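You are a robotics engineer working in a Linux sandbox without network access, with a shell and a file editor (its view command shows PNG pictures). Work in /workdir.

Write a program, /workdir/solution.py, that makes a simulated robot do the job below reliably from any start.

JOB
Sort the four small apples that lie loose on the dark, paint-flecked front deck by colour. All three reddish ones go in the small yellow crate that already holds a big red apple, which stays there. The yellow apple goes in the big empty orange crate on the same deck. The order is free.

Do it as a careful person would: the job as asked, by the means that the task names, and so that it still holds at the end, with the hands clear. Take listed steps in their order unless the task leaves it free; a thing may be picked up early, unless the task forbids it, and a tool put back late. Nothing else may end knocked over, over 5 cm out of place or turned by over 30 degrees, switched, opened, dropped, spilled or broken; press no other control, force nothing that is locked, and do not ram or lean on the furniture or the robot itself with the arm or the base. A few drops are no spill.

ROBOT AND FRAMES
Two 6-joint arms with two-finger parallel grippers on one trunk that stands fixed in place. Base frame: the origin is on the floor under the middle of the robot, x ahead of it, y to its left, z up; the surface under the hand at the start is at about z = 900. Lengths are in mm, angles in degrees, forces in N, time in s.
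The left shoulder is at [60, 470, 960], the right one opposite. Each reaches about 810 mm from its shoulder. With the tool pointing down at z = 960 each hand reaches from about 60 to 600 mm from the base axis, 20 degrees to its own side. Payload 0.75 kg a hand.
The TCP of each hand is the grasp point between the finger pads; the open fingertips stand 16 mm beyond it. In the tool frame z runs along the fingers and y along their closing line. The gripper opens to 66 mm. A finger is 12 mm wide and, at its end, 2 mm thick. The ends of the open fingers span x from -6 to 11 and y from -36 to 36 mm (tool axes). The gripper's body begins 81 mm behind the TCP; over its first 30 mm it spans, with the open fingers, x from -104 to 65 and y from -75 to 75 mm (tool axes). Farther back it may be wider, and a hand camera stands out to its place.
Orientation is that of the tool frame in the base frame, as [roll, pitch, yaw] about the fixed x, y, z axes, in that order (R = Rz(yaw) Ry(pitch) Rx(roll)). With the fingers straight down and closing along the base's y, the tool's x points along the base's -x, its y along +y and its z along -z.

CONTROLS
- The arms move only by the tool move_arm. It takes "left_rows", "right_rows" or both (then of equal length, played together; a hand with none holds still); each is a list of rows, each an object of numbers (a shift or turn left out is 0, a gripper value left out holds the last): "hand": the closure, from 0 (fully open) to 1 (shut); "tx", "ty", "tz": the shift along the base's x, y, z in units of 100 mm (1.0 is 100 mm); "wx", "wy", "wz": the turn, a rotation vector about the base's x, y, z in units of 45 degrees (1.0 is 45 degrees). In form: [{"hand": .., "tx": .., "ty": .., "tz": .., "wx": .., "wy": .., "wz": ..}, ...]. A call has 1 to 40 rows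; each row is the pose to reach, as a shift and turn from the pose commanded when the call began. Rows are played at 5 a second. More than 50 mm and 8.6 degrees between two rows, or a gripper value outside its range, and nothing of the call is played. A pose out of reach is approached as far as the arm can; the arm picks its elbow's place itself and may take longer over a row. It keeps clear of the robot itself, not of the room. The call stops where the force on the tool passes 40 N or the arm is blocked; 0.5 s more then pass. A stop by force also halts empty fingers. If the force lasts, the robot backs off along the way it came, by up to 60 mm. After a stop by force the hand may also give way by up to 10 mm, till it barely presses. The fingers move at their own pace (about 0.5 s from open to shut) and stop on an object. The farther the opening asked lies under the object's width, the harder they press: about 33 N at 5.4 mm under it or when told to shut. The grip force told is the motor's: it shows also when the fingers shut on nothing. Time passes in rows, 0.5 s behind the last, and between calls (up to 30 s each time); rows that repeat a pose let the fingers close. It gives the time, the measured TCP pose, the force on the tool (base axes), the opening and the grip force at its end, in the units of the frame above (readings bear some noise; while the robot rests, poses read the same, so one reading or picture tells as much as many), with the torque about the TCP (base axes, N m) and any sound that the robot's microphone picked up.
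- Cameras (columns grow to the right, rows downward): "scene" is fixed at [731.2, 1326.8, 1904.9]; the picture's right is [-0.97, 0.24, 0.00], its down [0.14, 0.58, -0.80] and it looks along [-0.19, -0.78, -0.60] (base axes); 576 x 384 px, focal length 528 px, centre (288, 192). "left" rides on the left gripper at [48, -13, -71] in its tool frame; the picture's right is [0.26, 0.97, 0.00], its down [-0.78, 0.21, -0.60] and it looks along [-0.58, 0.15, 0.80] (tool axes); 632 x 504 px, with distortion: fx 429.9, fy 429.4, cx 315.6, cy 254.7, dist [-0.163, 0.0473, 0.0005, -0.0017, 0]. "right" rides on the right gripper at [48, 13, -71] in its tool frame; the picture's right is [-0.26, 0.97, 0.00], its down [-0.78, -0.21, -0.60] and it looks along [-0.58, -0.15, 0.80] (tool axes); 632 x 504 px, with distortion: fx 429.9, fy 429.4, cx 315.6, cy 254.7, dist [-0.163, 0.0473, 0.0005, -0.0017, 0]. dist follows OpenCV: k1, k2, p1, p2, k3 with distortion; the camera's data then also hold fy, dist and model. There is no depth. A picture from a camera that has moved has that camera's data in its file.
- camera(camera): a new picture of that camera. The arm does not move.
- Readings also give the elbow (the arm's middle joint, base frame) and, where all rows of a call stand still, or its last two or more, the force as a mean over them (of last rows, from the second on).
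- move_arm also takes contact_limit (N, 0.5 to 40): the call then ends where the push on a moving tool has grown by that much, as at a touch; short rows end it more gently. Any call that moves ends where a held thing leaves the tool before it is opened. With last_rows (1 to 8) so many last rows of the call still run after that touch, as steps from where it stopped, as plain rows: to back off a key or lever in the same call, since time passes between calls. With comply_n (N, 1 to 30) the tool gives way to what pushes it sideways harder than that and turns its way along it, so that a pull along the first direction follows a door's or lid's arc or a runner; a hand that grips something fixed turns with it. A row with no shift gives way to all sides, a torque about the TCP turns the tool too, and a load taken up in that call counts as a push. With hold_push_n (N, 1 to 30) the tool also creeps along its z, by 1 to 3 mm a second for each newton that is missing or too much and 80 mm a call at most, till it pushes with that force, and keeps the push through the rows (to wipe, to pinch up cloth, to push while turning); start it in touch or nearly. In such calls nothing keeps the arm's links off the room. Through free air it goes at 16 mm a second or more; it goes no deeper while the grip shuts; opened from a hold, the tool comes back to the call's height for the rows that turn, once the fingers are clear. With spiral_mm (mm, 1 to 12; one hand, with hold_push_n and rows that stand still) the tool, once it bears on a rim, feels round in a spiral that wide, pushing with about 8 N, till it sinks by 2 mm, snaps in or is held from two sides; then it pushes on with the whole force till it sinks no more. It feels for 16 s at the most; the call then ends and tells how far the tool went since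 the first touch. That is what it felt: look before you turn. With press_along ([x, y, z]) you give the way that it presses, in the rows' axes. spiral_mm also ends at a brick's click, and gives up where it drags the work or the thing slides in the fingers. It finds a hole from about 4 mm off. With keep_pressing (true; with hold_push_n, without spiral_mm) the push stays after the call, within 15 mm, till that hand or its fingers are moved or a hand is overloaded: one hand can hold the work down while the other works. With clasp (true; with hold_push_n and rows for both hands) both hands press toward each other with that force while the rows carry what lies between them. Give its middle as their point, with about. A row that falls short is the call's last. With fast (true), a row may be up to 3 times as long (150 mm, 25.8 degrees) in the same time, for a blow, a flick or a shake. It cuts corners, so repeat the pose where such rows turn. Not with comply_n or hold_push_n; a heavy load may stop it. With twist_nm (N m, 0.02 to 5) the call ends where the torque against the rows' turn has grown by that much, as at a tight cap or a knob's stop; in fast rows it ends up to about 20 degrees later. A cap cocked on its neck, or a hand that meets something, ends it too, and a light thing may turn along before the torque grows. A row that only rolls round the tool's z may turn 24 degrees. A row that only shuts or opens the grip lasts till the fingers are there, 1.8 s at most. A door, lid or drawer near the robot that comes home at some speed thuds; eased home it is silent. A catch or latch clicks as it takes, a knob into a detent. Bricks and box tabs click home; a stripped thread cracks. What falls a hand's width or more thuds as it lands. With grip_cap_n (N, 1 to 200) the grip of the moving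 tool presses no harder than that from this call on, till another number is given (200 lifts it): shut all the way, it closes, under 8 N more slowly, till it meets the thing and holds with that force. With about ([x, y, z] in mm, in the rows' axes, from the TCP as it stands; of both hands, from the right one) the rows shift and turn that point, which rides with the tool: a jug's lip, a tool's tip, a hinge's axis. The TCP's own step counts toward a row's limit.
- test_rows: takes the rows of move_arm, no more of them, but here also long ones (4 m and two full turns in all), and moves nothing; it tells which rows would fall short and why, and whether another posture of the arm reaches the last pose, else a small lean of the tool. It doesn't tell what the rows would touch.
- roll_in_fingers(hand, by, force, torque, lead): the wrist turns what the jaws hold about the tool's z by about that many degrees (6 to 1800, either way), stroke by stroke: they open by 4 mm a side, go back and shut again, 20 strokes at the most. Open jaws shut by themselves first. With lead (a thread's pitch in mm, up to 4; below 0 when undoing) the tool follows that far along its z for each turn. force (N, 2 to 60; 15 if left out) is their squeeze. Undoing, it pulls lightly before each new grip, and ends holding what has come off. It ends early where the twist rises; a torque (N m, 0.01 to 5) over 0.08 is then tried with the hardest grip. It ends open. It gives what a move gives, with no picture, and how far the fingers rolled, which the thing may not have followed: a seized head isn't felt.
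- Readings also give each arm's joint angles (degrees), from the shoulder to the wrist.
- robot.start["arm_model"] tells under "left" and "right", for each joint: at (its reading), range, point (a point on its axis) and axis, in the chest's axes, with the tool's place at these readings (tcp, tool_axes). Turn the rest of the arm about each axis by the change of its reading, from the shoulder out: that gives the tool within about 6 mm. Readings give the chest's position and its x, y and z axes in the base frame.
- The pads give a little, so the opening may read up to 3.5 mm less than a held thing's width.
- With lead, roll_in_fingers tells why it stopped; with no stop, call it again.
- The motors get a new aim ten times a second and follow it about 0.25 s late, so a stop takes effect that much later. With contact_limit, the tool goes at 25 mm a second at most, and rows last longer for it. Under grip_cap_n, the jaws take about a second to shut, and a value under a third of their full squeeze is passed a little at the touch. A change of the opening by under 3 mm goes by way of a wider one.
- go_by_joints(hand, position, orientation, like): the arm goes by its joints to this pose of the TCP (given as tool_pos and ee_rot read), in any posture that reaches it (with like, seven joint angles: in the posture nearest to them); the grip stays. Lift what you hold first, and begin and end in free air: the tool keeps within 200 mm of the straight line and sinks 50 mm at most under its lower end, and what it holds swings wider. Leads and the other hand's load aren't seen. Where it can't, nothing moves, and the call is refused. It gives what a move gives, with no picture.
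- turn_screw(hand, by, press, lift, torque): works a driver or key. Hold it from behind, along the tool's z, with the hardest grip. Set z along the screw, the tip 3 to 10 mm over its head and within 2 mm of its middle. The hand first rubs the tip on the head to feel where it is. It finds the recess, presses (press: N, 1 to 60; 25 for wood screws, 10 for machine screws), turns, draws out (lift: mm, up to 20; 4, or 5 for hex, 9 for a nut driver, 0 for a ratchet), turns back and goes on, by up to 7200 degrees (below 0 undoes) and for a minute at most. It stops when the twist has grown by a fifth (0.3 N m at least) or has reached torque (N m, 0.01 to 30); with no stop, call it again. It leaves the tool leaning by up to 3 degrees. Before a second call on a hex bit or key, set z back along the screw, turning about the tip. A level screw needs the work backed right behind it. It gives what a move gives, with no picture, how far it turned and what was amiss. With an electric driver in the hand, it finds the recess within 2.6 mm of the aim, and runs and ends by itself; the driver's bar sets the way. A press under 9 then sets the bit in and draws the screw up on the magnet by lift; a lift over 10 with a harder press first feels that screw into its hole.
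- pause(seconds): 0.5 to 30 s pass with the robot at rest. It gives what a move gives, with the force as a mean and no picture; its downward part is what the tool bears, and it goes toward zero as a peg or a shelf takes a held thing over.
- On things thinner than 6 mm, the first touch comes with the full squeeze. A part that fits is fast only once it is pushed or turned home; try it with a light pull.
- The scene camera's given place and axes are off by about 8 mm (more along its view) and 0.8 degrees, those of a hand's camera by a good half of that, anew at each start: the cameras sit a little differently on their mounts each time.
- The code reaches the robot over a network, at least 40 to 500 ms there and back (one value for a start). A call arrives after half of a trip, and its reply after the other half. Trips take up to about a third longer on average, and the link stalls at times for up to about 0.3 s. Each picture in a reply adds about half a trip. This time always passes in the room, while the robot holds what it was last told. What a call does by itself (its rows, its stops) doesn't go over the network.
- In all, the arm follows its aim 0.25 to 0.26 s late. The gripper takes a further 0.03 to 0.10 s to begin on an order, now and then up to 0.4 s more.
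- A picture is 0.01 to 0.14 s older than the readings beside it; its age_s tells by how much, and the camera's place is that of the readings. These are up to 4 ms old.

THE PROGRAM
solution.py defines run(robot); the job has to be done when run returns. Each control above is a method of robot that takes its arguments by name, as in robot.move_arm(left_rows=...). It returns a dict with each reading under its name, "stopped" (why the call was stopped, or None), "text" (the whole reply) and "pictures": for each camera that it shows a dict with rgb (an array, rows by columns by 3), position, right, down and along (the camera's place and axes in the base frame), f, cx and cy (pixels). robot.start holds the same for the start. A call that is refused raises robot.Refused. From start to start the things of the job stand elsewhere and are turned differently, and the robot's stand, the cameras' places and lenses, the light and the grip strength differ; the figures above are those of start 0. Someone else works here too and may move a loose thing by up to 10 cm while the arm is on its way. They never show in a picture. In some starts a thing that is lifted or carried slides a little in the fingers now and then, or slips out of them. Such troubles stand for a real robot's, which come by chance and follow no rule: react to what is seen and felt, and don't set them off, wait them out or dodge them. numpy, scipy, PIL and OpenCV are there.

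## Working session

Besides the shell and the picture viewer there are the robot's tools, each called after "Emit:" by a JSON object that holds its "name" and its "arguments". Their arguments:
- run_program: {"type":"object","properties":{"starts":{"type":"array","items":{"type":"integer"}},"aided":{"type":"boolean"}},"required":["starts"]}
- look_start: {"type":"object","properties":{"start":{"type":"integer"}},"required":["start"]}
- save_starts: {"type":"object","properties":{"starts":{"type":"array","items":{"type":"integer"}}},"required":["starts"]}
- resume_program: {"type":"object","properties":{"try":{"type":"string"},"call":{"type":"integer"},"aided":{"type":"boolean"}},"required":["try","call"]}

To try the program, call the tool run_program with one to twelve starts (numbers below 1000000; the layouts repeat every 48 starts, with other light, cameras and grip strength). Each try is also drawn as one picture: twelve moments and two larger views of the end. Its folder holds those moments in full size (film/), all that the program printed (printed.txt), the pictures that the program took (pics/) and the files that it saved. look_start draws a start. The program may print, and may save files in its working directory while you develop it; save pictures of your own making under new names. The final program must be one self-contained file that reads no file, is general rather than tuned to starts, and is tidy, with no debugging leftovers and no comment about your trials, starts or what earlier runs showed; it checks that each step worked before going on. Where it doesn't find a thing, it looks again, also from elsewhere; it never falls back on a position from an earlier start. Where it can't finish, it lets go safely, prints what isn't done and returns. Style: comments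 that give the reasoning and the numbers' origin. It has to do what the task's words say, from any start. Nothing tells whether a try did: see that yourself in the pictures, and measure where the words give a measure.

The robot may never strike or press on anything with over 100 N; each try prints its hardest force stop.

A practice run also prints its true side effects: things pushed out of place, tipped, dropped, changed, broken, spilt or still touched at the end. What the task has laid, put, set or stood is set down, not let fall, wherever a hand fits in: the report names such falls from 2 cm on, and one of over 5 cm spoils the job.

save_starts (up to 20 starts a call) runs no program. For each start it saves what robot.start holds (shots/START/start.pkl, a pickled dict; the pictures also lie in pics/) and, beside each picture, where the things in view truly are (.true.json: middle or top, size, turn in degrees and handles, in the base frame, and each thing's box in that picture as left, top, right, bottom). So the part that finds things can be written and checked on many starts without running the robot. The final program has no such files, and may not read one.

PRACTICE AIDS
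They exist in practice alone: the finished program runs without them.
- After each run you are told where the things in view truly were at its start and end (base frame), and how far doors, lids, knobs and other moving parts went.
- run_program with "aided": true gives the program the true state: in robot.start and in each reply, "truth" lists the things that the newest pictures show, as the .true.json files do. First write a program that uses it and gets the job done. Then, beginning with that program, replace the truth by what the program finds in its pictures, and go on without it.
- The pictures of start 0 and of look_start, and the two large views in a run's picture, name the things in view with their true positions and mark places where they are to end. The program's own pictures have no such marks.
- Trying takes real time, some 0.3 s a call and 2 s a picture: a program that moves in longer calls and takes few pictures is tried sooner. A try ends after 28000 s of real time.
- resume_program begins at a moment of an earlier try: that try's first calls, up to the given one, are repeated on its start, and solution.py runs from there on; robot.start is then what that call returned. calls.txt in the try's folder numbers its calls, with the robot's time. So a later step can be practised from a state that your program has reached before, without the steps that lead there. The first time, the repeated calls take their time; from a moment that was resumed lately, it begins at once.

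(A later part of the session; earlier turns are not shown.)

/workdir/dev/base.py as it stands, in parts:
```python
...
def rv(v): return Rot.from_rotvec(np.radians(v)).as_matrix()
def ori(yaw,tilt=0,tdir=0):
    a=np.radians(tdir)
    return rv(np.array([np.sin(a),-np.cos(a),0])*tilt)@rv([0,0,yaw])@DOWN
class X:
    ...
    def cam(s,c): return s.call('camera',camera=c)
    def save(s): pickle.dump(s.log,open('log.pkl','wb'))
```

View /workdir/g.png

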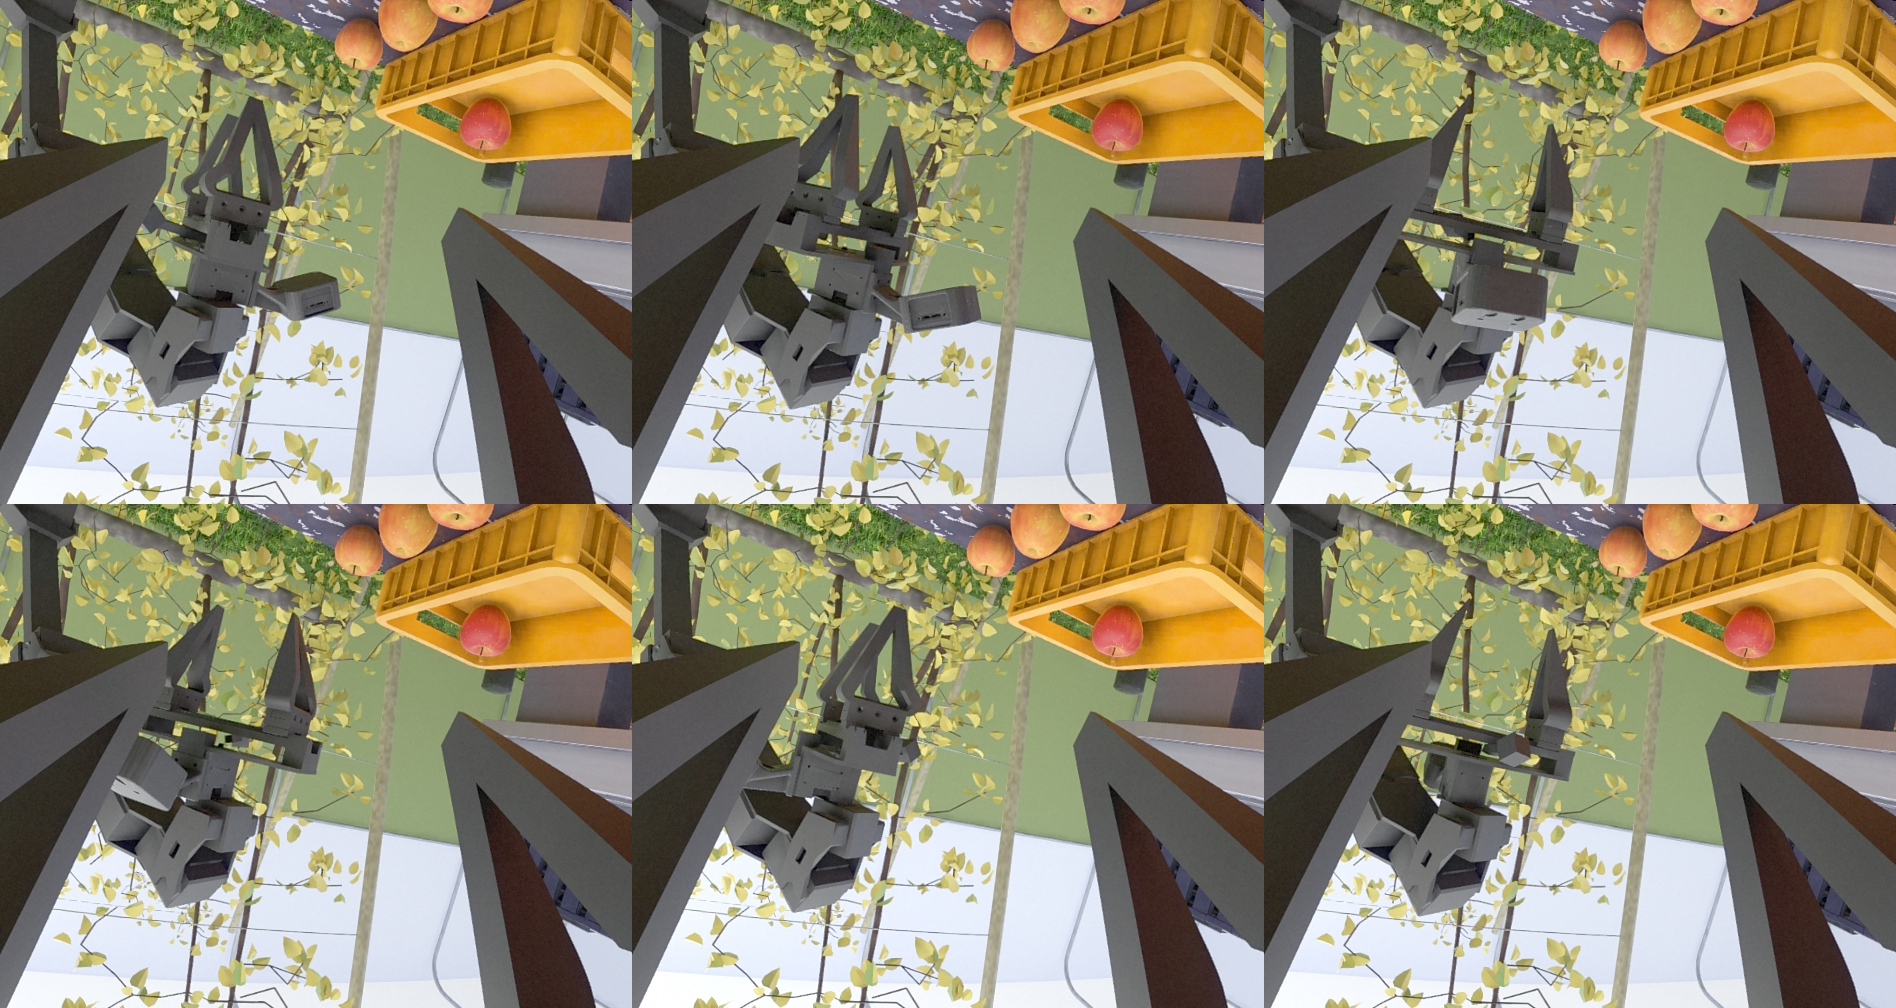

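```bash
cd /workdir; cat > dev/util.py <<'E'
import pickle,numpy as np,cv2,json
from scipy.spatial.transform import Rotation as Rot
def proj(p,X):
    X=np.asarray(X,float);R=np.array([p['right'],p['down'],p['along']]);c=(X-p['position'])@R.T
    x,y=c[...,0]/c[...,2],c[...,1]/c[...,2]
    k1,k2,p1,p2,k3=p.get('dist',np.zeros(5));r2=x*x+y*y;g=1+k1*r2+k2*r2*r2
    return np.stack([p['f']*(x*g+2*p1*x*y+p2*(r2+2*x*x))+p['cx'],p.get('fy',p['f'])*(y*g+p1*(r2+2*y*y)+2*p2*x*y)+p['cy']],-1)
def pose(o,h): return np.array(o[h+'_tool_pos']),Rot.from_euler('xyz',o[h+'_ee_rot'],degrees=True).as_matrix()
def pics(path):
    out=[]
    for n,k,o in pickle.load(open(path,'rb')):
        if 'left_tool_pos' in o: last=o
        for c,p in o['pictures'].items(): out.append((c,p,last,o.get('truth')))
    return out
E
python3 - <<'E'
import sys;sys.path.insert(0,'dev')
from util import *
P=[x for x in pics('runs/002_start0/log.pkl') if x[0]=='left'][1:]
def rect(i,ax,off):
    c,p,o,_=P[i];t,R=pose(o,'right')
    a,z=np.meshgrid(np.arange(-120,100,1/3),np.arange(-180,40,1/3))
    X=np.stack([a,0*a+off,z] if ax==0 else [0*a+off,a,z],-1)@R.T+t
    uv=proj(p,X).astype('float32');im=cv2.remap(p['rgb'][...,::-1],uv[...,0],uv[...,1],cv2.INTER_CUBIC)
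    im=(255*(im/255.)**0.5).astype('uint8')
    for v in range(-120,100,20):
        cv2.line(im,((v+120)*3,0),((v+120)*3,660),(0,0,255),1);cv2.putText(im,str(v),((v+120)*3+2,655),0,.45,(255,0,0),1)
    for v in range(-180,40,20):
        cv2.line(im,(0,(v+180)*3),(660,(v+180)*3),(0,0,255),1);cv2.putText(im,str(v),(0,(v+180)*3-2),0,.45,(255,0,0),1)
    return im
cv2.imwrite('g.png',np.vstack([np.hstack([rect(0,0,0),rect(0,0,45)]),np.hstack([rect(4,0,0),rect(6,1,0)])]))
E
```

```text
(no output)
```

View /workdir/g.png

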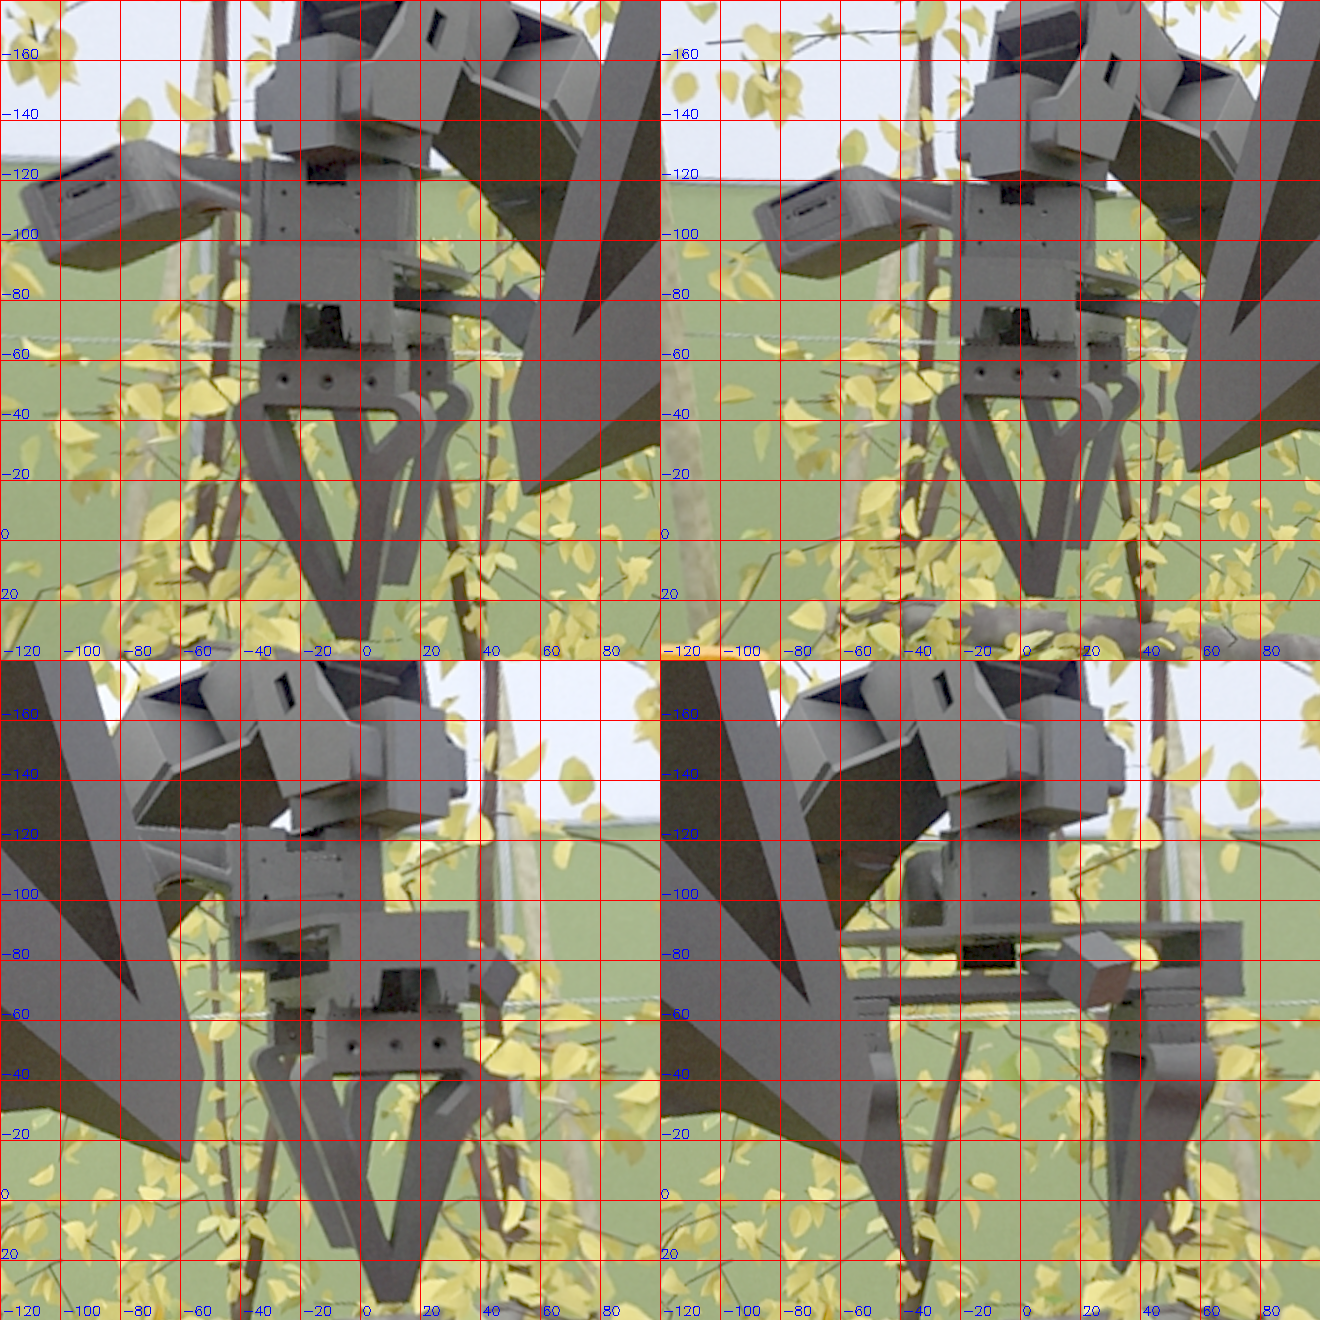

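```bash
cd /workdir; cat >> dev/util.py <<'E'
def draw_truth(p,things,sc=1):
    im=cv2.resize(np.ascontiguousarray(p['rgb'][...,::-1]),None,fx=sc,fy=sc,interpolation=cv2.INTER_CUBIC)
    def poly(X,col):
        c=(X-p['position'])@np.array([p['right'],p['down'],p['along']]).T
        ok=(c[:,2]>10)&(np.hypot(c[:,0],c[:,1])<1.3*c[:,2])
        for q in (proj(p,X)[ok]+.5)*sc-.5: cv2.circle(im,(int(round(q[0])),int(round(q[1]))),0,col,-1)
    for t in things:
        c=np.array(t['centre'])
        if 'apple' in t['name']:
            d=c-p['position'];D=np.linalg.norm(d);d/=D;u=np.cross(d,[0,1,0]);u/=np.linalg.norm(u);v=np.cross(d,u);a=np.linspace(0,6.28,150)[:,None];r=np.mean(t['size'])/2
            poly(c+(u*np.cos(a)+v*np.sin(a))*r/np.sqrt(1-(r/D)**2),(0,255,0))
        else:
            s=np.array(t['size'])/2;R=Rot.from_euler('z',t['yaw'],degrees=True).as_matrix()
            for z in (-1,1):
                C=np.array([[1,1,z],[-1,1,z],[-1,-1,z],[1,-1,z],[1,1,z]])*s@R.T+c
                for i in range(4): poly(np.linspace(C[i],C[i+1],200),(255,255,0))
    return im
def grid(ims,n):
    ims=list(ims)+[np.zeros_like(ims[0])]*(-len(ims)%n)
    return np.vstack([np.hstack(ims[i:i+n]) for i in range(0,len(ims),n)])
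def shot(s): return pickle.load(open(f'shots/{s}/start.pkl','rb')),json.load(open(f'shots/{s}/pics/000_scene.true.json'))['things']
E
python3 - <<'E'
import sys;sys.path.insert(0,'dev')
from util import *
ims=[]
for s,c in [(0,'right'),(1,'right'),(5,'right'),(2,'left'),(9,'left'),(13,'left')]:
    d,t=shot(s);ims.append(draw_truth(d['pictures'][c],t))
P=[x for x in pics('runs/002_start0/log.pkl') if x[0]=='right']
for i in (-5,-2,-1): ims.append(draw_truth(P[i][1],P[0][3]))
cv2.imwrite('g.png',grid(ims,3))
for s in range(8):
    d,t=shot(s)
    for h in ('left','right'):
        p=d['pictures'][h];T,R=pose(d,h);print(s,h,np.round((p['position']-T)@R,1),np.round(p['along']@R,3),p['f'],p['cx'],p['cy'],p['dist'],p['rgb'].shape)
E
```

```text
0 left [ 48.5 -12.9 -70.7] [-0.576  0.153  0.803] 429.9 315.6 254.7 [-0.163   0.0473  0.0005 -0.0017  0.    ] (504, 632, 3)
0 right [ 47.7  13.2 -70.8] [-0.576 -0.151  0.803] 429.9 315.6 254.7 [-0.163   0.0473  0.0005 -0.0017  0.    ] (504, 632, 3)
1 left [ 47.5 -12.7 -70.4] [-0.577  0.153  0.802] 429.9 315.6 254.7 [-0.163   0.0473  0.0005 -0.0017  0.    ] (504, 632, 3)
1 right [ 48.9  13.  -70.7] [-0.577 -0.151  0.803] 429.9 315.6 254.7 [-0.163   0.0473  0.0005 -0.0017  0.    ] (504, 632, 3)
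2 left [ 47.8 -12.3 -70.2] [-0.576  0.153  0.803] 429.9 315.6 254.7 [-0.163   0.0473  0.0005 -0.0017  0.    ] (504, 632, 3)
2 right [ 48.1  12.1 -70.6] [-0.576 -0.153  0.803] 429.9 315.6 254.7 [-0.163   0.0473  0.0005 -0.0017  0.    ] (504, 632, 3)
3 left [ 47.7 -13.1 -70.6] [-0.577  0.154  0.802] 429.9 315.6 254.7 [-0.163   0.0473  0.0005 -0.0017  0.    ] (504, 632, 3)
3 right [ 48.4  12.9 -71. ] [-0.577 -0.152  0.802] 429.9 315.6 254.7 [-0.163   0.0473  0.0005 -0.0017  0.    ] (504, 632, 3)
4 left [ 48.3 -12.7 -70.4] [-0.577  0.152  0.802] 429.9 315.6 254.7 [-0.163   0.0473  0.0005 -0.0017  0.    ] (504, 632, 3)
4 right [ 47.6  12.7 -71. ] [-0.578 -0.154  0.802] 429.9 315.6 254.7 [-0.163   0.0473  0.0005 -0.0017  0.    ] (504, 632, 3)
5 left [ 48.5 -13.1 -70.2] [-0.577  0.152  0.803] 429.9 315.6 254.7 [-0.163   0.0473  0.0005 -0.0017  0.    ] (504, 632, 3)
5 right [ 47.6  13.  -70.6] [-0.577 -0.153  0.802] 429.9 315.6 254.7 [-0.163   0.0473  0.0005 -0.0017  0.    ] (504, 632, 3)
6 left [ 48.9 -13.  -70.3] [-0.576  0.153  0.803] 429.9 315.6 254.7 [-0.163   0.0473  0.0005 -0.0017  0.    ] (504, 632, 3)
6 right [ 48.   13.1 -70. ] [-0.577 -0.153  0.802] 429.9 315.6 254.7 [-0.163   0.0473  0.0005 -0.0017  0.    ] (504, 632, 3)
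7 left [ 48.8 -12.6 -70.3] [-0.577  0.153  0.802] 429.9 315.6 254.7 [-0.163   0.0473  0.0005 -0.0017  0.    ] (504, 632, 3)
7 right [ 47.4  12.6 -70.7] [-0.578 -0.151  0.802] 429.9 315.6 254.7 [-0.163   0.0473  0.0005 -0.0017  0.    ] (504, 632, 3)
```

View /workdir/g.png

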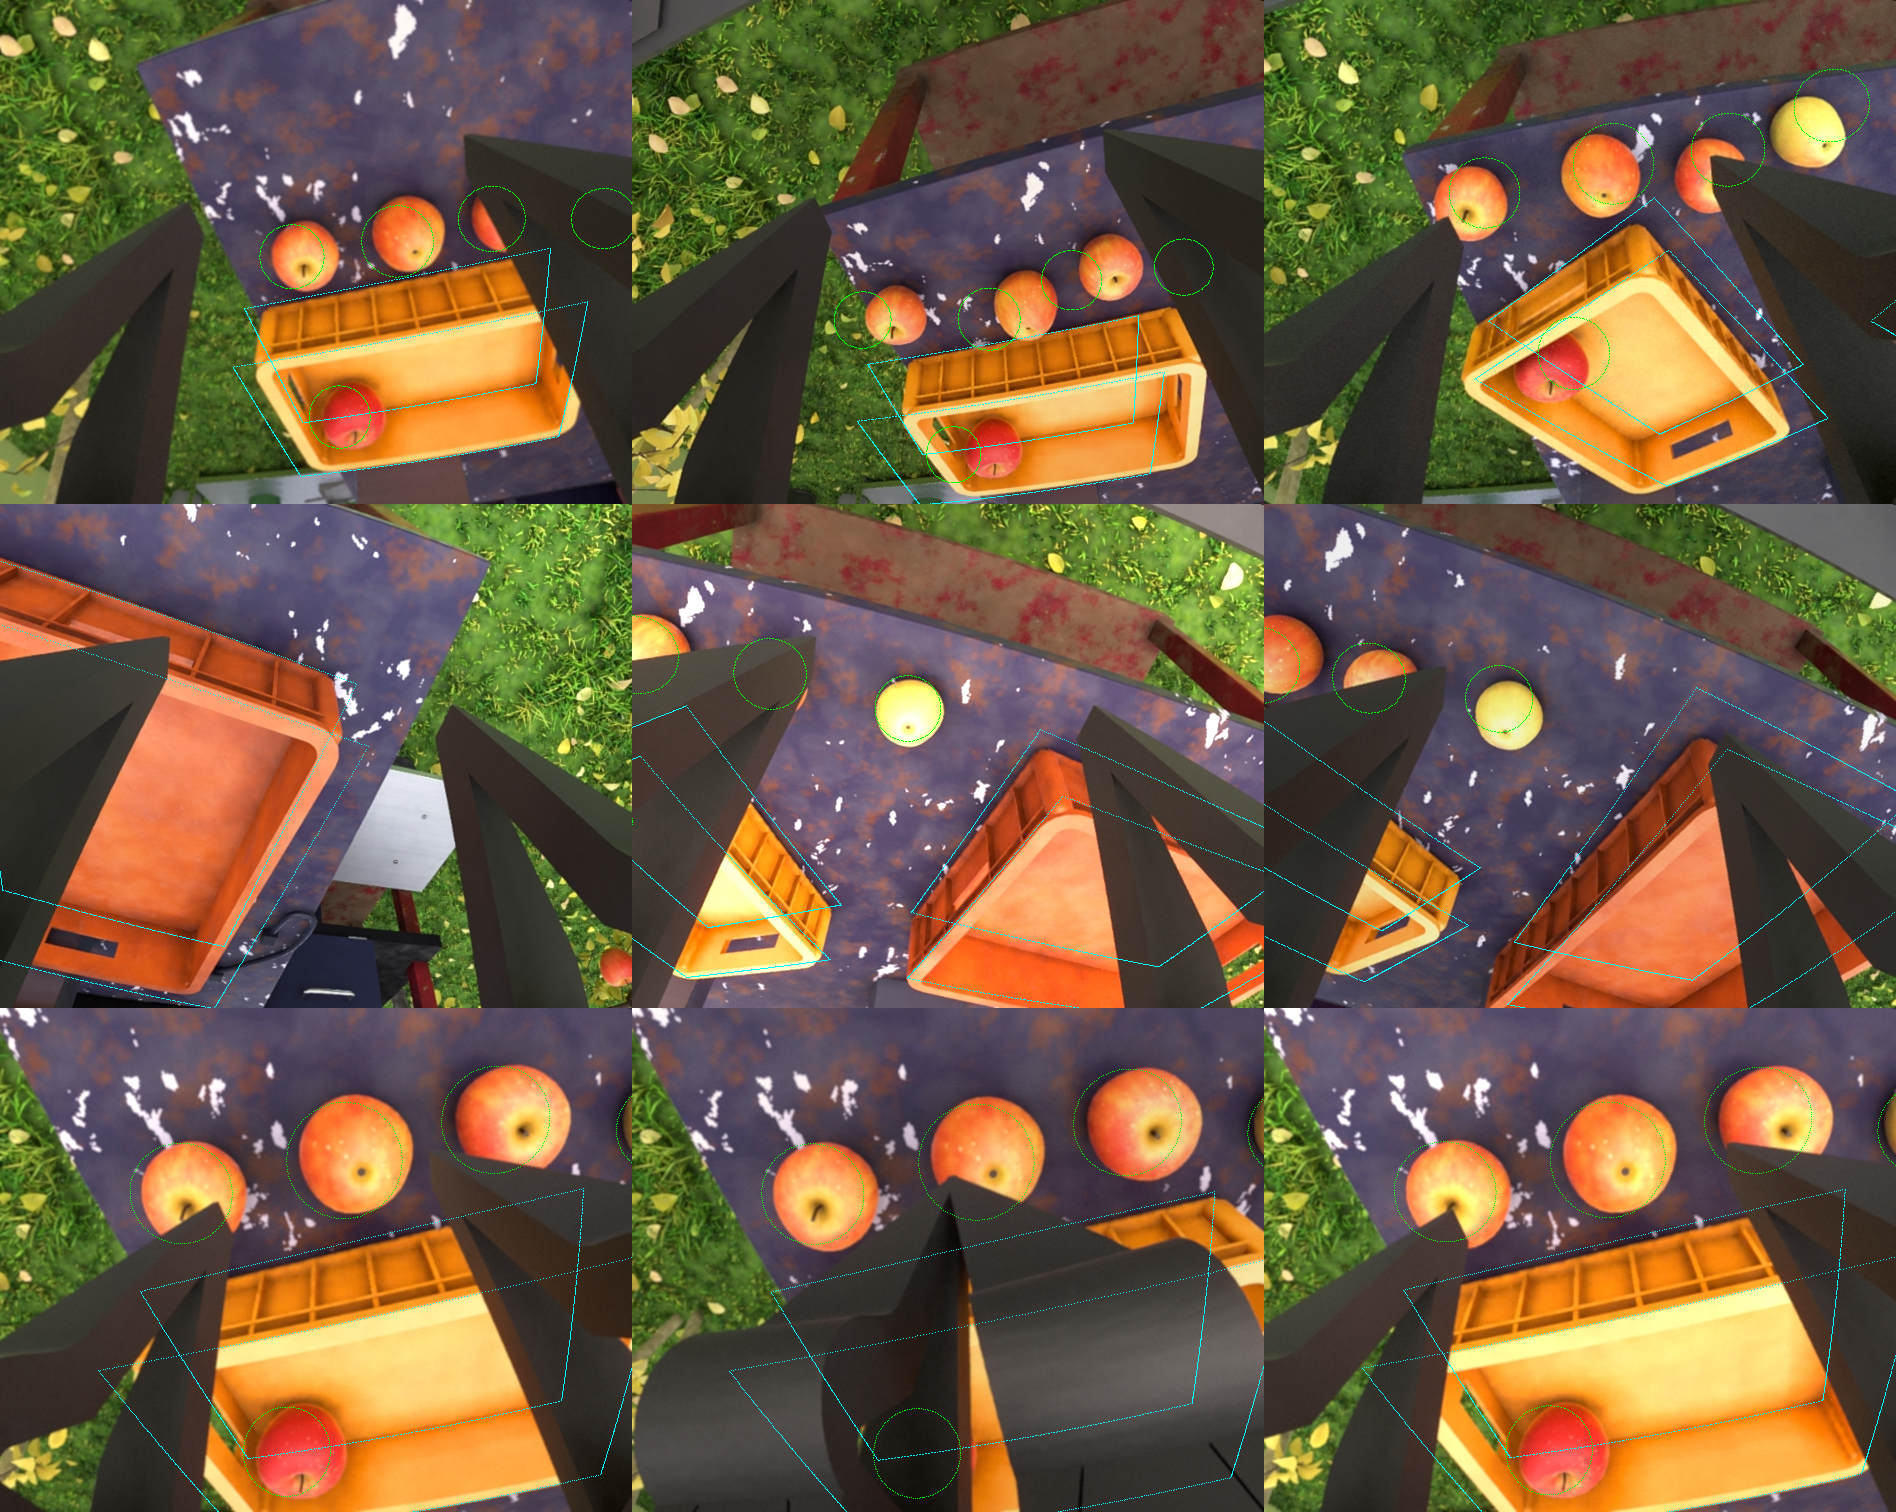

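```bash
cd /workdir; cat > dev/kin.py <<'E'
SH={'left':np.array([60.,470,960]),'right':np.array([60.,-470,960])}
L1,L2,L3,BEND=305.9,300.,199.7,11.31
def ik(h,p,R):
    w=p-L3*R[:,2]-SH[h]; a=np.arctan2(w[1],w[0]); r=np.hypot(w[0],w[1]); D=np.linalg.norm(w)
    b=np.arccos(np.clip((D*D-L1*L1-L2*L2)/(2*L1*L2),-1,1))
    u=np.arctan2(r,w[2])-np.arctan2(L2*np.sin(b),L1+L2*np.cos(b))
    F=Rot.from_euler('ZY',[a,u+b]).as_matrix()
    e=Rot.from_matrix(F.T@R).as_euler('ZYZ',degrees=True)
    return np.r_[np.degrees(a),np.degrees(u)-BEND,np.degrees(b)+BEND,e],D
def fk(h,q):
    A=Rot.from_euler('ZY',[q[0],q[1]+BEND],degrees=True).as_matrix();F=Rot.from_euler('ZY',[q[0],q[1]+q[2]],degrees=True).as_matrix()
    R=F@Rot.from_euler('ZYZ',q[3:],degrees=True).as_matrix()
    return SH[h]+L1*A[:,2]+L2*F[:,2]+L3*R[:,2],R
def natural(h,p,tilt,spin=0):
    a=np.degrees(np.arctan2(*(np.array(p)-SH[h])[1::-1])); return ori(a+spin,tilt,a)
class Y(X):
    def __init__(s,r):
        X.__init__(s,r); s.cmd={h:s.pose(h) for h in SH}
    def rel(s,h,d,w=(0,0,0),*a,**k):
        o=X.rel(s,h,d,w,*a,**k); p,R=s.cmd[h]; s.cmd[h]=(p+d,rv(w)@R); o['cmd']=dict(s.cmd); o['arm']=h
        q=ik(h,*s.pose(h))[0]; qc=ik(h,*s.cmd[h])[0]
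        print(h[0],np.round(s.cmd[h][0]),'dp',np.round(s.pose(h)[0]-s.cmd[h][0],1),'q',np.round(q),'dq',np.round(q-qc,2),'F',o[h+'_ft_force'],o['time_s'],o['stopped'] or '')
        return o
    def to(s,h,p,R=None,**k):
        p0,R0=s.cmd[h]
        return s.rel(h,np.array(p,float)-p0,np.zeros(3) if R is None else np.degrees(Rot.from_matrix(R@R0.T).as_rotvec()),**k)
np.set_printoptions(suppress=True,linewidth=200)
E
cat > dev/e2.py <<'E'
def run(robot):
    x=Y(robot); T=robot.start['truth']
    A=sorted([np.array(t['centre']) for t in T if t['name']=='undersized apple'],key=lambda c:c[1])
    YC=[np.array(t['centre']) for t in T if 'yellow' in t['name']][0]; OC=[np.array(t['centre']) for t in T if t['name']=='crate'][0]
    def view(h,c,back,tilt,spin):
        while ik(h,c,natural(h,c,tilt,spin))[1]>585 and tilt<40: tilt+=2
        R=natural(h,c,tilt,spin); p=c-back*R[:,2]; p[2]=max(p[2],1040)
        while ik(h,p,R)[1]>585: p[:2]-=5*(p-SH[h])[:2]/np.linalg.norm((p-SH[h])[:2])
        x.to(h,p,R); x.cam(h)
    try:
        h='right'
        x.to('left',[300,470,1185],ori(0))
        view(h,A[1],250,0,0); view(h,A[1],250,10,-70); view(h,A[1],200,0,60)
        view(h,A[0],110,0,0); view(h,A[1],110,0,-40); view(h,A[1],110,20,0); view(h,A[1],110,0,90); view(h,A[2],110,10,0)
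        view(h,YC,200,10,0); view(h,YC,300,0,-30)
        x.to(h,[300,-470,1185],ori(0))
        h='left'
        view(h,OC,300,0,0); view(h,OC,200,20,-30); view(h,A[3],250,0,0); view(h,A[3],250,0,50); view(h,A[3],110,10,0); view(h,A[3],110,30,30)
        x.to(h,[300,470,1185],ori(0)); x.cam('scene')
    finally: x.save()
E
cat dev/base.py dev/kin.py dev/e2.py > solution.py
python3 - <<'E'
exec(open('solution.py').read())
x=Y(type('r',(),dict(start=pickle.load(open('shots/10/start.pkl','rb')))))
for h in SH: print(ik(h,*x.pose(h)),x.last[h+'_joint angles'],fk(h,ik(h,*x.pose(h))[0])[0],x.pose(h)[0])
x.last=pickle.load(open('runs/002_start0/log.pkl','rb'))[-3][2]
for h in SH: print(ik(h,*x.pose(h)),x.last[h+'_joint angles'])
E
```

```text
(array([-59.85413232,  22.85177617,  32.12612206,   0.05159875, 125.6915985 , -59.8227025 ]), np.float64(595.9315131327331)) [59.9, 22.8, 0.0, 32.3, 0.0, 125.6, 59.8] [ 268.6  111.1 1185.6] [ 268.6  111.1 1185.6]
(array([ 59.55415864,  11.67231789,  49.4526281 ,   0.00370685, 119.45813826,  59.35465619]), np.float64(572.646981414035)) [59.6, 11.8, 0.0, 49.3, 0.1, 119.5, 59.4] [ 252.6 -142.3 1186.8] [ 252.6 -142.3 1186.8]
(array([-35.85352652, -20.77896398, 101.40023433, -37.76830539,  57.98982538,  47.11776878]), np.float64(428.1188567733681)) [35.8, -20.7, 0.0, 101.3, 37.8, 58.1, -47.2]
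(array([ 36.97488399,  37.8338988 ,  28.65990258,   3.02419942, 116.69737928,  38.56590881]), np.float64(598.9691171368005)) [37.0, 38.0, 0.0, 28.4, 3.0, 116.8, 38.5]
```

Emit:
{"name": "run_program", "arguments": {"starts": [0,1,5,6], "aided": true}}

```text
start 0: the program ran to its end; ended at 54 s after 36 calls; force stops 0; side effects: none; picture: runs/003_start0/film.png
truly, at the start (base frame, mm): undersized apple middle [488.0, -71.0, 929.0], turned 29.0 degrees; yellow picking crate middle [685.0, -170.0, 942.0], turned 90.0 degrees; undersized apple middle [484.0, -260.0, 929.0], turned -157.0 degrees; undersized apple middle [490.0, -160.0, 931.0], turned 176.0 degrees; undersized apple middle [516.0, 41.0, 927.0], turned -10.0 degrees; crate middle [557.0, 407.0, 950.0], turned -53.0 degrees; apple middle [735.0, -271.0, 945.0], turned 90.0 degrees
truly, at the end (base frame, mm): undersized apple middle [488.0, -71.0, 929.0], turned 29.0 degrees; yellow picking crate middle [685.0, -170.0, 942.0], turned 90.0 degrees; undersized apple middle [484.0, -260.0, 929.0], turned -157.0 degrees; undersized apple middle [490.0, -160.0, 931.0], turned 176.0 degrees; undersized apple middle [516.0, 41.0, 927.0], turned -10.0 degrees; crate middle [557.0, 407.0, 950.0], turned -53.0 degrees; apple middle [735.0, -271.0, 945.0], turned 90.0 degrees
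17 -0.06  0.93  0.53  0.35] F [-18.4, -11.7, -19.7] 3.1 
r [ 422. -209. 1177.] dp [-1.4 -2.4  1.3] q [ 36.  18.  43.  -0. 110.  70.] dq [-0.04 -0.54  0.56 -0.24  0.02 -0.05] F [-18.6, -13.3, -19.9] 6.6 
r [ 425. -207. 1131.] dp [-0.8 -3.1  1.3] q [ 35.  24.  42.   1. 115. -60.] dq [-0.75  0.64 -1.3   1.21  1.76  0.24] F [-10.2, -7.9, -8.0] 11.6 
r [ 484. -260. 1040.] dp [-0.5  0.  -6.6] q [26. 24. 61.  1. 96. -0.] dq [-0.26  0.6   0.32  0.69  0.09 -0.45] F [14.9, 6.9, 7.3] 14.8 
r [ 474. -172. 1041.] dp [-2.  -3.8 -0.4] q [ 36.  33.  46.   0. 101.  40.] dq [-0.28 -1.45  2.58  0.16 -1.26 -0.46] F [-22.7, -17.1, -11.5] 17.0 
r [ 459. -182. 1040.] dp [ -0.6  -0.1 -14.4] q [35. 14. 80.  1. 68. -0.] dq [-0.33  1.42  0.28  0.95  0.4  -0.29] F [17.0, 12.2, 4.8] 19.5 
r [ 474. -172. 1041.] dp [-1.6 -3.1 -0.3] q [ 35.  35.  41.   1. 106. -90.] dq [-0.5   1.33 -2.25  0.83  2.92  0.19] F [-24.2, -18.3, -12.4] 23.5 
r [ 459.  -98. 1040.] dp [  0.5  -1.5 -17.1] q [42. 35. 45.  1. 92. -1.] dq [-0.59  1.3   0.82  1.18  0.08 -0.55] F [10.7, 8.0, 1.0] 27.0 
r [ 569. -226. 1095.] dp [  3.4   1.2 -19.4] q [25. 17. 72.  2. 53. -2.] dq [-0.47  2.08 -0.36  1.55  0.69 -1.51] F [18.3, 9.9, 7.0] 29.4 
r [ 511. -253. 1172.] dp [  5.3   1.2 -14. ] q [25.  5. 73.  1. 63. 29.] dq [-0.4   1.22  0.68  0.75 -0.77 -0.58] F [12.9, 4.9, 4.1] 31.6 
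r [ 300. -470. 1185.] dp [ 3.9 -1.3  1.4] q [ -1. -17.  83.   1. 114.  -1.] dq [-1.2   1.13 -1.28  1.2   0.67 -0.6 ] F [12.6, 0.7, 10.8] 34.9 
l [ 373.  430. 1250.] dp [-13.3   7.7 -13.1] q [ -6.  -0.  54.   0. 126.  -0.] dq [ 1.07 -6.17 11.32  0.13 -5.45 -0.28] F [-12.9, 2.8, -16.2] 36.4 
l [ 489.  416. 1138.] dp [-13.    5.5 -13.7] q [-7. -1. 81. -0. 80. 30.] dq [ 0.72 -3.18  6.51 -0.43 -3.18 -0.49] F [4.1, -1.8, 6.6] 38.8 
l [ 425.  127. 1162.] dp [-12.9   7.8 -17.1] q [-44.  14.  57.   0.  88.  -2.] dq [-0.5  -6.3  13.26  0.31 -7.25 -1.65] F [-12.3, 12.9, -12.5] 41.9 
l [ 425.  127. 1162.] dp [-12.5   6.3 -16.3] q [-44.  15.  56.   1.  89. -52.] dq [-0.91 -5.58 11.95  1.09 -6.32 -1.83] F [1.4, -0.2, 2.8] 44.7 
l [ 489.   67. 1040.] dp [-16.3   8.3 -18.6] q [-44.  31.  55.   0.  74.  -2.] dq [-0.54 -5.91 13.72  0.07 -7.52 -1.89] F [-12.7, 10.7, -4.0] 47.4 
l [ 476.   79. 1040.] dp [-11.5   6.5 -35.5] q [-44.  22.  75.   1.  55. -32.] dq [-0.62 -1.04  7.78  1.02 -4.74 -2.17] F [15.9, -14.8, 2.7] 49.6 
l [ 300.  470. 1185.] dp [ -9.6   5.3 -18.6] q [  1. -20.  90.   0. 111.   0.] dq [ 1.32 -2.56  6.01  0.   -2.66  0.02] F [2.2, -1.0, -6.7] 54.0

start 1: the program ran to its end; ended at 58 s after 36 calls; force stops 0; side effects: none; picture: runs/003_start1/film.png
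truly, at the start (base frame, mm): undersized apple middle [502.0, -78.0, 929.0], turned 161.0 degrees; yellow picking crate middle [729.0, -170.0, 942.0], turned 90.0 degrees; undersized apple middle [502.0, -302.0, 929.0], turned -71.0 degrees; undersized apple middle [532.0, -169.0, 931.0], turned 6.0 degrees; undersized apple middle [517.0, 39.0, 927.0], turned -83.0 degrees; crate middle [646.0, 463.0, 950.0], turned -179.0 degrees; apple middle [779.0, -271.0, 945.0], turned 90.0 degrees
truly, at the end (base frame, mm): undersized apple middle [502.0, -78.0, 929.0], turned 161.0 degrees; yellow picking crate middle [729.0, -170.0, 942.0], turned 90.0 degrees; undersized apple middle [502.0, -302.0, 929.0], turned -71.0 degrees; undersized apple middle [532.0, -169.0, 931.0], turned 6.0 degrees; undersized apple middle [517.0, 39.0, 927.0], turned -83.0 degrees; crate middle [646.0, 463.0, 950.0], turned -179.0 degrees; apple middle [779.0, -271.0, 945.0], turned 90.0 degrees
.] dq [-0.56 -0.18 -0.04  0.82  0.53 -0.14] F [-19.5, -11.0, -19.5] 3.4 
r [ 436. -230. 1177.] dp [-1.3 -2.4  2. ] q [ 32.  17.  44.   0. 109.  70.] dq [-0.2  -1.01  1.22  0.05 -0.73 -0.36] F [6.3, 4.8, 11.0] 6.9 
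r [ 446. -224. 1131.] dp [-0.4 -4.2  1.5] q [ 32.  25.  41.   1. 114. -60.] dq [-0.91  0.97 -1.93  1.24  2.32 -0.08] F [-21.3, -13.9, -18.5] 11.9 
r [ 502. -302. 1040.] dp [-0.3 -1.3 -3.5] q [20. 24. 61.  1. 96. -1.] dq [-0.51  0.43  0.    0.89  0.38 -0.61] F [11.9, 5.5, 7.1] 15.4 
r [ 495. -193. 1041.] dp [-3.2 -4.4 -0.7] q [32. 32. 48.  1. 99. 40.] dq [-0.44 -1.87  3.37  0.57 -1.65 -0.44] F [-23.5, -14.6, -11.3] 17.6 
r [ 500. -189. 1040.] dp [  0.1  -0.4 -16.7] q [32. 21. 71.  1. 71. -0.] dq [-0.33  1.72  0.05  0.81  0.63 -0.46] F [19.2, 13.8, 5.6] 20.3 
r [ 495. -193. 1041.] dp [-1.9 -4.2  0.3] q [ 32.  34.  43.   1. 103. -90.] dq [-0.59  0.84 -1.54  0.82  2.5   0.02] F [-24.6, -15.4, -11.7] 24.3 
r [ 469. -107. 1040.] dp [ -0.1  -3.1 -15.5] q [41. 35. 45.  1. 92. -1.] dq [-0.6   0.78  1.43  0.99 -0.1  -0.59] F [2.2, 1.1, -3.4] 28.0 
r [ 612. -223. 1095.] dp [ -0.1   0.8 -22.7] q [24. 26. 59.  1. 57. -1.] dq [-0.31  1.23  1.38  1.38 -0.19 -1.34] F [26.2, 12.1, 7.6] 30.6 
r [ 553. -249. 1172.] dp [  6.3   1.4 -16.7] q [24. 14. 61.  1. 66. 29.] dq [-0.38  1.6   0.33  0.74 -0.38 -0.92] F [22.7, 9.3, 11.2] 32.9 
r [ 300. -470. 1185.] dp [ 4.4 -3.3  1.7] q [ -2. -17.  83.   1. 114.  -1.] dq [-1.82  1.2  -1.4   1.41  0.64 -1.34] F [11.8, -0.1, 10.1] 36.5 
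l [ 424.  466. 1245.] dp [-0.1 -0.8 -2.9] q [ -1.   7.  44.  -0. 119.  -0.] dq [-0.06 -0.48  1.39 -0.13 -0.7  -0.01] F [-16.0, 0.5, -20.5] 38.5 
l [ 578.  464. 1138.] dp [-1.3 -0.7 -4.3] q [-1. 23. 46. -0. 92. 30.] dq [ 0.09  0.27  0.2  -0.45  0.57 -0.25] F [-22.9, -0.5, -13.1] 41.1 
l [ 426.  125. 1162.] dp [-0.4 -0.3 -2.1] q [-43.  21.  43.   0.  96.  -0.] dq [-0.11 -0.11  0.57  0.15 -0.27 -0.11] F [-17.5, 16.4, -18.0] 45.0 
l [ 426.  125. 1162.] dp [ 0.2 -0.  -4.1] q [-44.  21.  43.   1.  96. -50.] dq [-0.18 -0.02  0.8   0.5  -0.32  0.11] F [-7.3, 7.0, -7.2] 47.9 
l [ 486.   68. 1040.] dp [-2.5  2.  -6.3] q [-43.  35.  46.   0.  80.  -0.] dq [-0.05 -0.74  2.39  0.06 -1.04 -0.17] F [-20.7, 17.7, -10.2] 50.7 
l [ 477.   77. 1040.] dp [  1.4  -1.3 -22.9] q [-43.  25.  67.   0.  60. -30.] dq [-0.11  1.95  0.61  0.38 -0.51 -0.22] F [17.3, -15.8, 5.5] 53.0 
l [ 300.  470. 1185.] dp [ 1.4  0.1 -4.8] q [ -0. -17.  85.   0. 114.  -0.] dq [-0.06  0.51  0.56  0.11 -0.06 -0.11] F [-0.3, -0.7, -10.1] 57.4

start 5: the program ran to its end; ended at 63 s after 36 calls; force stops 0; side effects: none; picture: runs/003_start5/film.png
truly, at the start (base frame, mm): undersized apple middle [389.0, -129.0, 929.0], turned -7.0 degrees; yellow picking crate middle [646.0, -222.0, 942.0], turned 28.0 degrees; undersized apple middle [377.0, -338.0, 929.0], turned 174.0 degrees; undersized apple middle [378.0, -224.0, 931.0], turned 51.0 degrees; undersized apple middle [370.0, -40.0, 927.0], turned 42.0 degrees; crate middle [622.0, 347.0, 950.0], turned 136.0 degrees; apple middle [580.0, -313.0, 945.0], turned 28.0 degrees
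truly, at the end (base frame, mm): undersized apple middle [389.0, -129.0, 929.0], turned -7.0 degrees; yellow picking crate middle [646.0, -222.0, 942.0], turned 28.0 degrees; undersized apple middle [377.0, -338.0, 929.0], turned 174.0 degrees; undersized apple middle [378.0, -224.0, 931.0], turned 51.0 degrees; undersized apple middle [370.0, -40.0, 927.0], turned 42.0 degrees; crate middle [622.0, 347.0, 950.0], turned 136.0 degrees; apple middle [580.0, -313.0, 945.0], turned 28.0 degrees
 0.] dq [-0.42 -0.74  1.17  0.8  -0.43  0.1 ] F [-17.0, -12.3, -17.8] 3.4 
r [ 344. -251. 1177.] dp [ 4.3  1.9 -6.1] q [ 38.  -1.  70.  -0. 102.  70.] dq [-0.12  1.36 -0.49 -0.12  0.37 -0.05] F [14.3, 9.8, 12.3] 7.1 
r [ 378. -224. 1131.] dp [-0.7 -2.9  0.2] q [ 37.  11.  62.   1. 108. -60.] dq [-0.72  0.26 -0.39  0.95  1.11 -0.01] F [-10.5, -7.4, -7.9] 12.5 
r [ 377. -338. 1040.] dp [ 0.7 -0.8 -6.1] q [22. -2. 97.  1. 86. -1.] dq [-0.56  1.15 -0.14  0.67  0.51 -1.1 ] F [14.8, 5.7, 5.8] 16.3 
r [ 378. -224. 1041.] dp [-3.7 -2.5  0.7] q [38.  7. 84.  0. 88. 40.] dq [-0.04 -0.97  1.15  0.15 -0.32  0.08] F [-12.2, -9.3, -6.9] 18.6 
r [ 348. -247. 1040.] dp [-1.2 -1.  -6.3] q [ 37. -11. 109.   1.  63.  -1.] dq [-0.55  0.63  0.3   1.12  0.39 -1.1 ] F [11.4, 9.4, 5.2] 21.8 
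r [ 378. -224. 1041.] dp [-2.1 -3.1  0.7] q [ 37.   9.  83.   1.  90. -90.] dq [-0.61  0.33 -0.56  0.89  1.73 -0.31] F [-11.3, -9.2, -6.8] 26.2 
r [ 376. -143. 1040.] dp [-3.5 -5.1 -1.1] q [46. 11. 80.  1. 79. -1.] dq [-0.51 -0.87  1.38  0.88  0.01 -0.54] F [-7.4, -8.5, -2.7] 30.2 
r [ 566. -256. 1125.] dp [-2.3 -0.3 -3.9] q [23. 26. 45.  1. 86. -1.] dq [-0.16 -0.83  2.09  0.61 -0.96 -0.53] F [-23.7, -9.0, -14.7] 33.3 
r [ 488. -289. 1216.] dp [  8.    0.6 -17.1] q [22. 16. 44.  1. 98. 30.] dq [-0.58  1.58  0.8   0.66 -0.37 -0.37] F [0.1, 0.5, -8.5] 35.9 
r [ 300. -470. 1185.] dp [ 7.9 -2.2 -1.9] q [ -1. -16.  83.   1. 114.  -1.] dq [-1.23  1.53 -0.96  0.97 -0.16 -0.54] F [11.5, 1.0, 9.8] 39.3 
l [ 405.  394. 1247.] dp [ 0.5  0.1 -2. ] q [-12.   7.  43.  -0. 122.  -0.] dq [ 0.07 -0.43  1.12 -0.07 -0.79 -0.31] F [-18.1, 5.6, -24.2] 41.4 
l [ 555.  362. 1138.] dp [-2.1  0.1 -2.4] q [-12.  19.  52.  -0.  90.  30.] dq [ 0.07 -0.48  1.17 -0.28 -0.37 -0.02] F [-9.1, 0.8, -2.2] 44.4 
l [ 299.   77. 1172.] dp [-0.5 -0.1 -1.9] q [-59.  19.  43.  -0. 106.   0.] dq [-0.05 -0.15  0.62 -0.01 -0.28  0.04] F [-13.1, 21.5, -20.6] 48.6 
l [ 299.   77. 1172.] dp [ 0.  -0.1 -2.2] q [-59.  19.  43.   1. 106. -50.] dq [-0.25  0.07  0.33  0.59 -0.04  0.27] F [-6.1, 12.3, -10.4] 51.8 
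l [ 348.   -3. 1040.] dp [-3.5  4.  -5.3] q [-59.  33.  47.   0.  89.  -0.] dq [-0.14 -1.24  3.08  0.11 -1.14 -0.05] F [-14.9, 24.6, -9.3] 55.0 
l [ 341.    7. 1040.] dp [  1.7  -1.1 -22.1] q [-59.  18.  77.   1.  56. -30.] dq [-0.11  2.02  0.53  0.65 -0.39 -0.45] F [13.3, -20.4, 4.2] 57.6 
l [ 300.  470. 1185.] dp [-2.6 -0.9 -1.7] q [ -0. -18.  85.   0. 113.  -0.] dq [-0.22 -0.66  0.93  0.   -0.37 -0.02] F [-10.9, -1.7, -15.2] 62.7

start 6: the program ran to its end; ended at 51 s after 36 calls; force stops 0; side effects: orange crate was pushed out of place; picture: runs/003_start6/film.png
truly, at the start (base frame, mm): undersized apple middle [497.0, -171.0, 929.0], turned 73.0 degrees; yellow picking crate middle [729.0, -227.0, 942.0], turned 71.0 degrees; undersized apple middle [490.0, -381.0, 929.0], turned 90.0 degrees; undersized apple middle [470.0, -287.0, 931.0], turned 160.0 degrees; undersized apple middle [501.0, -46.0, 927.0], turned 70.0 degrees; crate middle [480.0, 249.0, 950.0], turned -10.0 degrees; apple middle [743.0, -338.0, 945.0], turned 71.0 degrees
truly, at the end (base frame, mm): undersized apple middle [497.0, -171.0, 929.0], turned 73.0 degrees; yellow picking crate middle [729.0, -227.0, 942.0], turned 71.0 degrees; undersized apple middle [490.0, -381.0, 929.0], turned 90.0 degrees; undersized apple middle [470.0, -287.0, 931.0], turned 160.0 degrees; undersized apple middle [501.0, -46.0, 927.0], turned 70.0 degrees; crate middle [469.0, 299.0, 950.0], turned -15.0 degrees; apple middle [743.0, -338.0, 945.0], turned 71.0 degrees
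-0.52  0.94  0.69 -0.22  0.35] F [-15.1, -5.0, -13.4] 3.1 
r [ 430. -305. 1177.] dp [ 5.1 -0.3 -8.9] q [ 24.   9.  58.  -0. 104.  70.] dq [-0.23  1.28 -0.04 -0.21  0.06 -0.37] F [19.0, 7.9, 14.4] 6.3 
r [ 470. -287. 1131.] dp [-0.4 -2.4 -0.3] q [ 23.  24.  42.   1. 115. -60.] dq [-0.81  0.8  -1.24  1.35  1.57  0.3 ] F [-23.7, -11.2, -18.3] 11.1 
r [ 490. -381. 1040.] dp [ -0.2   0.1 -11.4] q [11. 17. 73.  1. 91. -1.] dq [-0.34  1.13  0.53  0.78 -0.05 -0.72] F [22.5, 6.1, 6.3] 14.3 
r [ 470. -287. 1041.] dp [-2.7 -1.6 -0.9] q [24. 17. 71.  0. 92. 40.] dq [-0.12 -0.79  1.35  0.15 -0.69 -0.36] F [-17.8, -7.6, -8.9] 16.1 
r [ 436. -302. 1040.] dp [ 0.2 -0.6 -8.2] q [ 24.  -2. 100.   1.  64.  -1.] dq [-0.37  1.    0.11  0.67  0.29 -0.6 ] F [15.5, 7.0, 5.0] 18.5 
r [ 470. -287. 1041.] dp [-2.5 -3.2 -0.3] q [ 24.  18.  69.   1.  94. -90.] dq [-0.51  0.44 -0.58  0.59  1.75 -0.33] F [-16.2, -6.3, -7.5] 22.3 
r [ 481. -182. 1040.] dp [-4.1 -3.9 -1.4] q [34. 23. 62.  1. 85. -1.] dq [-0.37 -0.8   1.46  0.68  0.05 -0.54] F [-16.1, -11.8, -6.6] 25.7 
r [ 608. -271. 1095.] dp [  0.9  -1.7 -19.4] q [19. 21. 67.  2. 55. -2.] dq [-0.65  1.22  0.92  1.64  0.08 -1.65] F [15.9, 7.8, 4.7] 27.9 
r [ 548. -293. 1172.] dp [  4.9  -0.5 -15.3] q [20.  9. 68.  1. 64. 29.] dq [-0.45  1.17  0.81  0.64 -0.57 -0.74] F [14.7, 5.7, 5.1] 29.9 
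r [ 300. -470. 1185.] dp [ 3.6 -0.7  1.1] q [ -1. -17.  83.   1. 114.  -1.] dq [-0.82  0.99 -1.1   0.87  0.52 -0.56] F [9.1, 1.0, 5.5] 33.0 
l [ 343.  321. 1250.] dp [ -8.6  30.5 -13.7] q [-23.  -1.  55.   0. 125.  -2.] dq [ 4.34 -7.89 13.76  0.13 -6.06 -1.83] F [-12.8, 5.9, -19.8] 34.7 
l [ 419.  281. 1138.] dp [ -7.6  28.1 -21.8] q [-24.  -6.  89.  -1.  79.  28.] dq [ 3.92 -3.47  7.81 -1.48 -2.9  -1.75] F [13.8, -7.2, 9.2] 36.9 
l [ 410.   60. 1134.] dp [-12.5  32.8 -20.2] q [-48.   7.  77.  -1.  63.  -4.] dq [ 1.56 -7.34 13.85 -0.62 -5.75 -3.92] F [-9.6, 12.3, -7.8] 39.5 
l [ 410.   60. 1134.] dp [-10.5  31.7 -19.4] q [-48.   8.  76.  -0.  63. -54.] dq [ 1.44 -7.02 13.35 -0.03 -5.79 -4.18] F [-9.9, 11.3, -8.7] 42.1 
l [ 461.    1. 1040.] dp [-10.8  33.2 -21.9] q [-48.  24.  71.  -1.  52.  -4.] dq [ 1.5  -7.12 15.59 -0.72 -7.71 -3.9 ] F [-13.2, 16.0, -5.2] 44.6 
l [ 461.    1. 1040.] dp [ -7.1  32.2 -19.4] q [-48.  24.  70.   0.  51. -34.] dq [ 1.51 -6.98 15.19  0.   -8.32 -3.72] F [2.2, -0.2, 2.3] 46.6 
l [ 300.  470. 1185.] dp [ -6.6  28.4 -20. ] q [  7. -20.  90.  -0. 111.   1.] dq [ 7.01 -1.87  5.73 -0.09 -3.15  1.28] F [-0.1, -0.9, -9.9] 51.2
```

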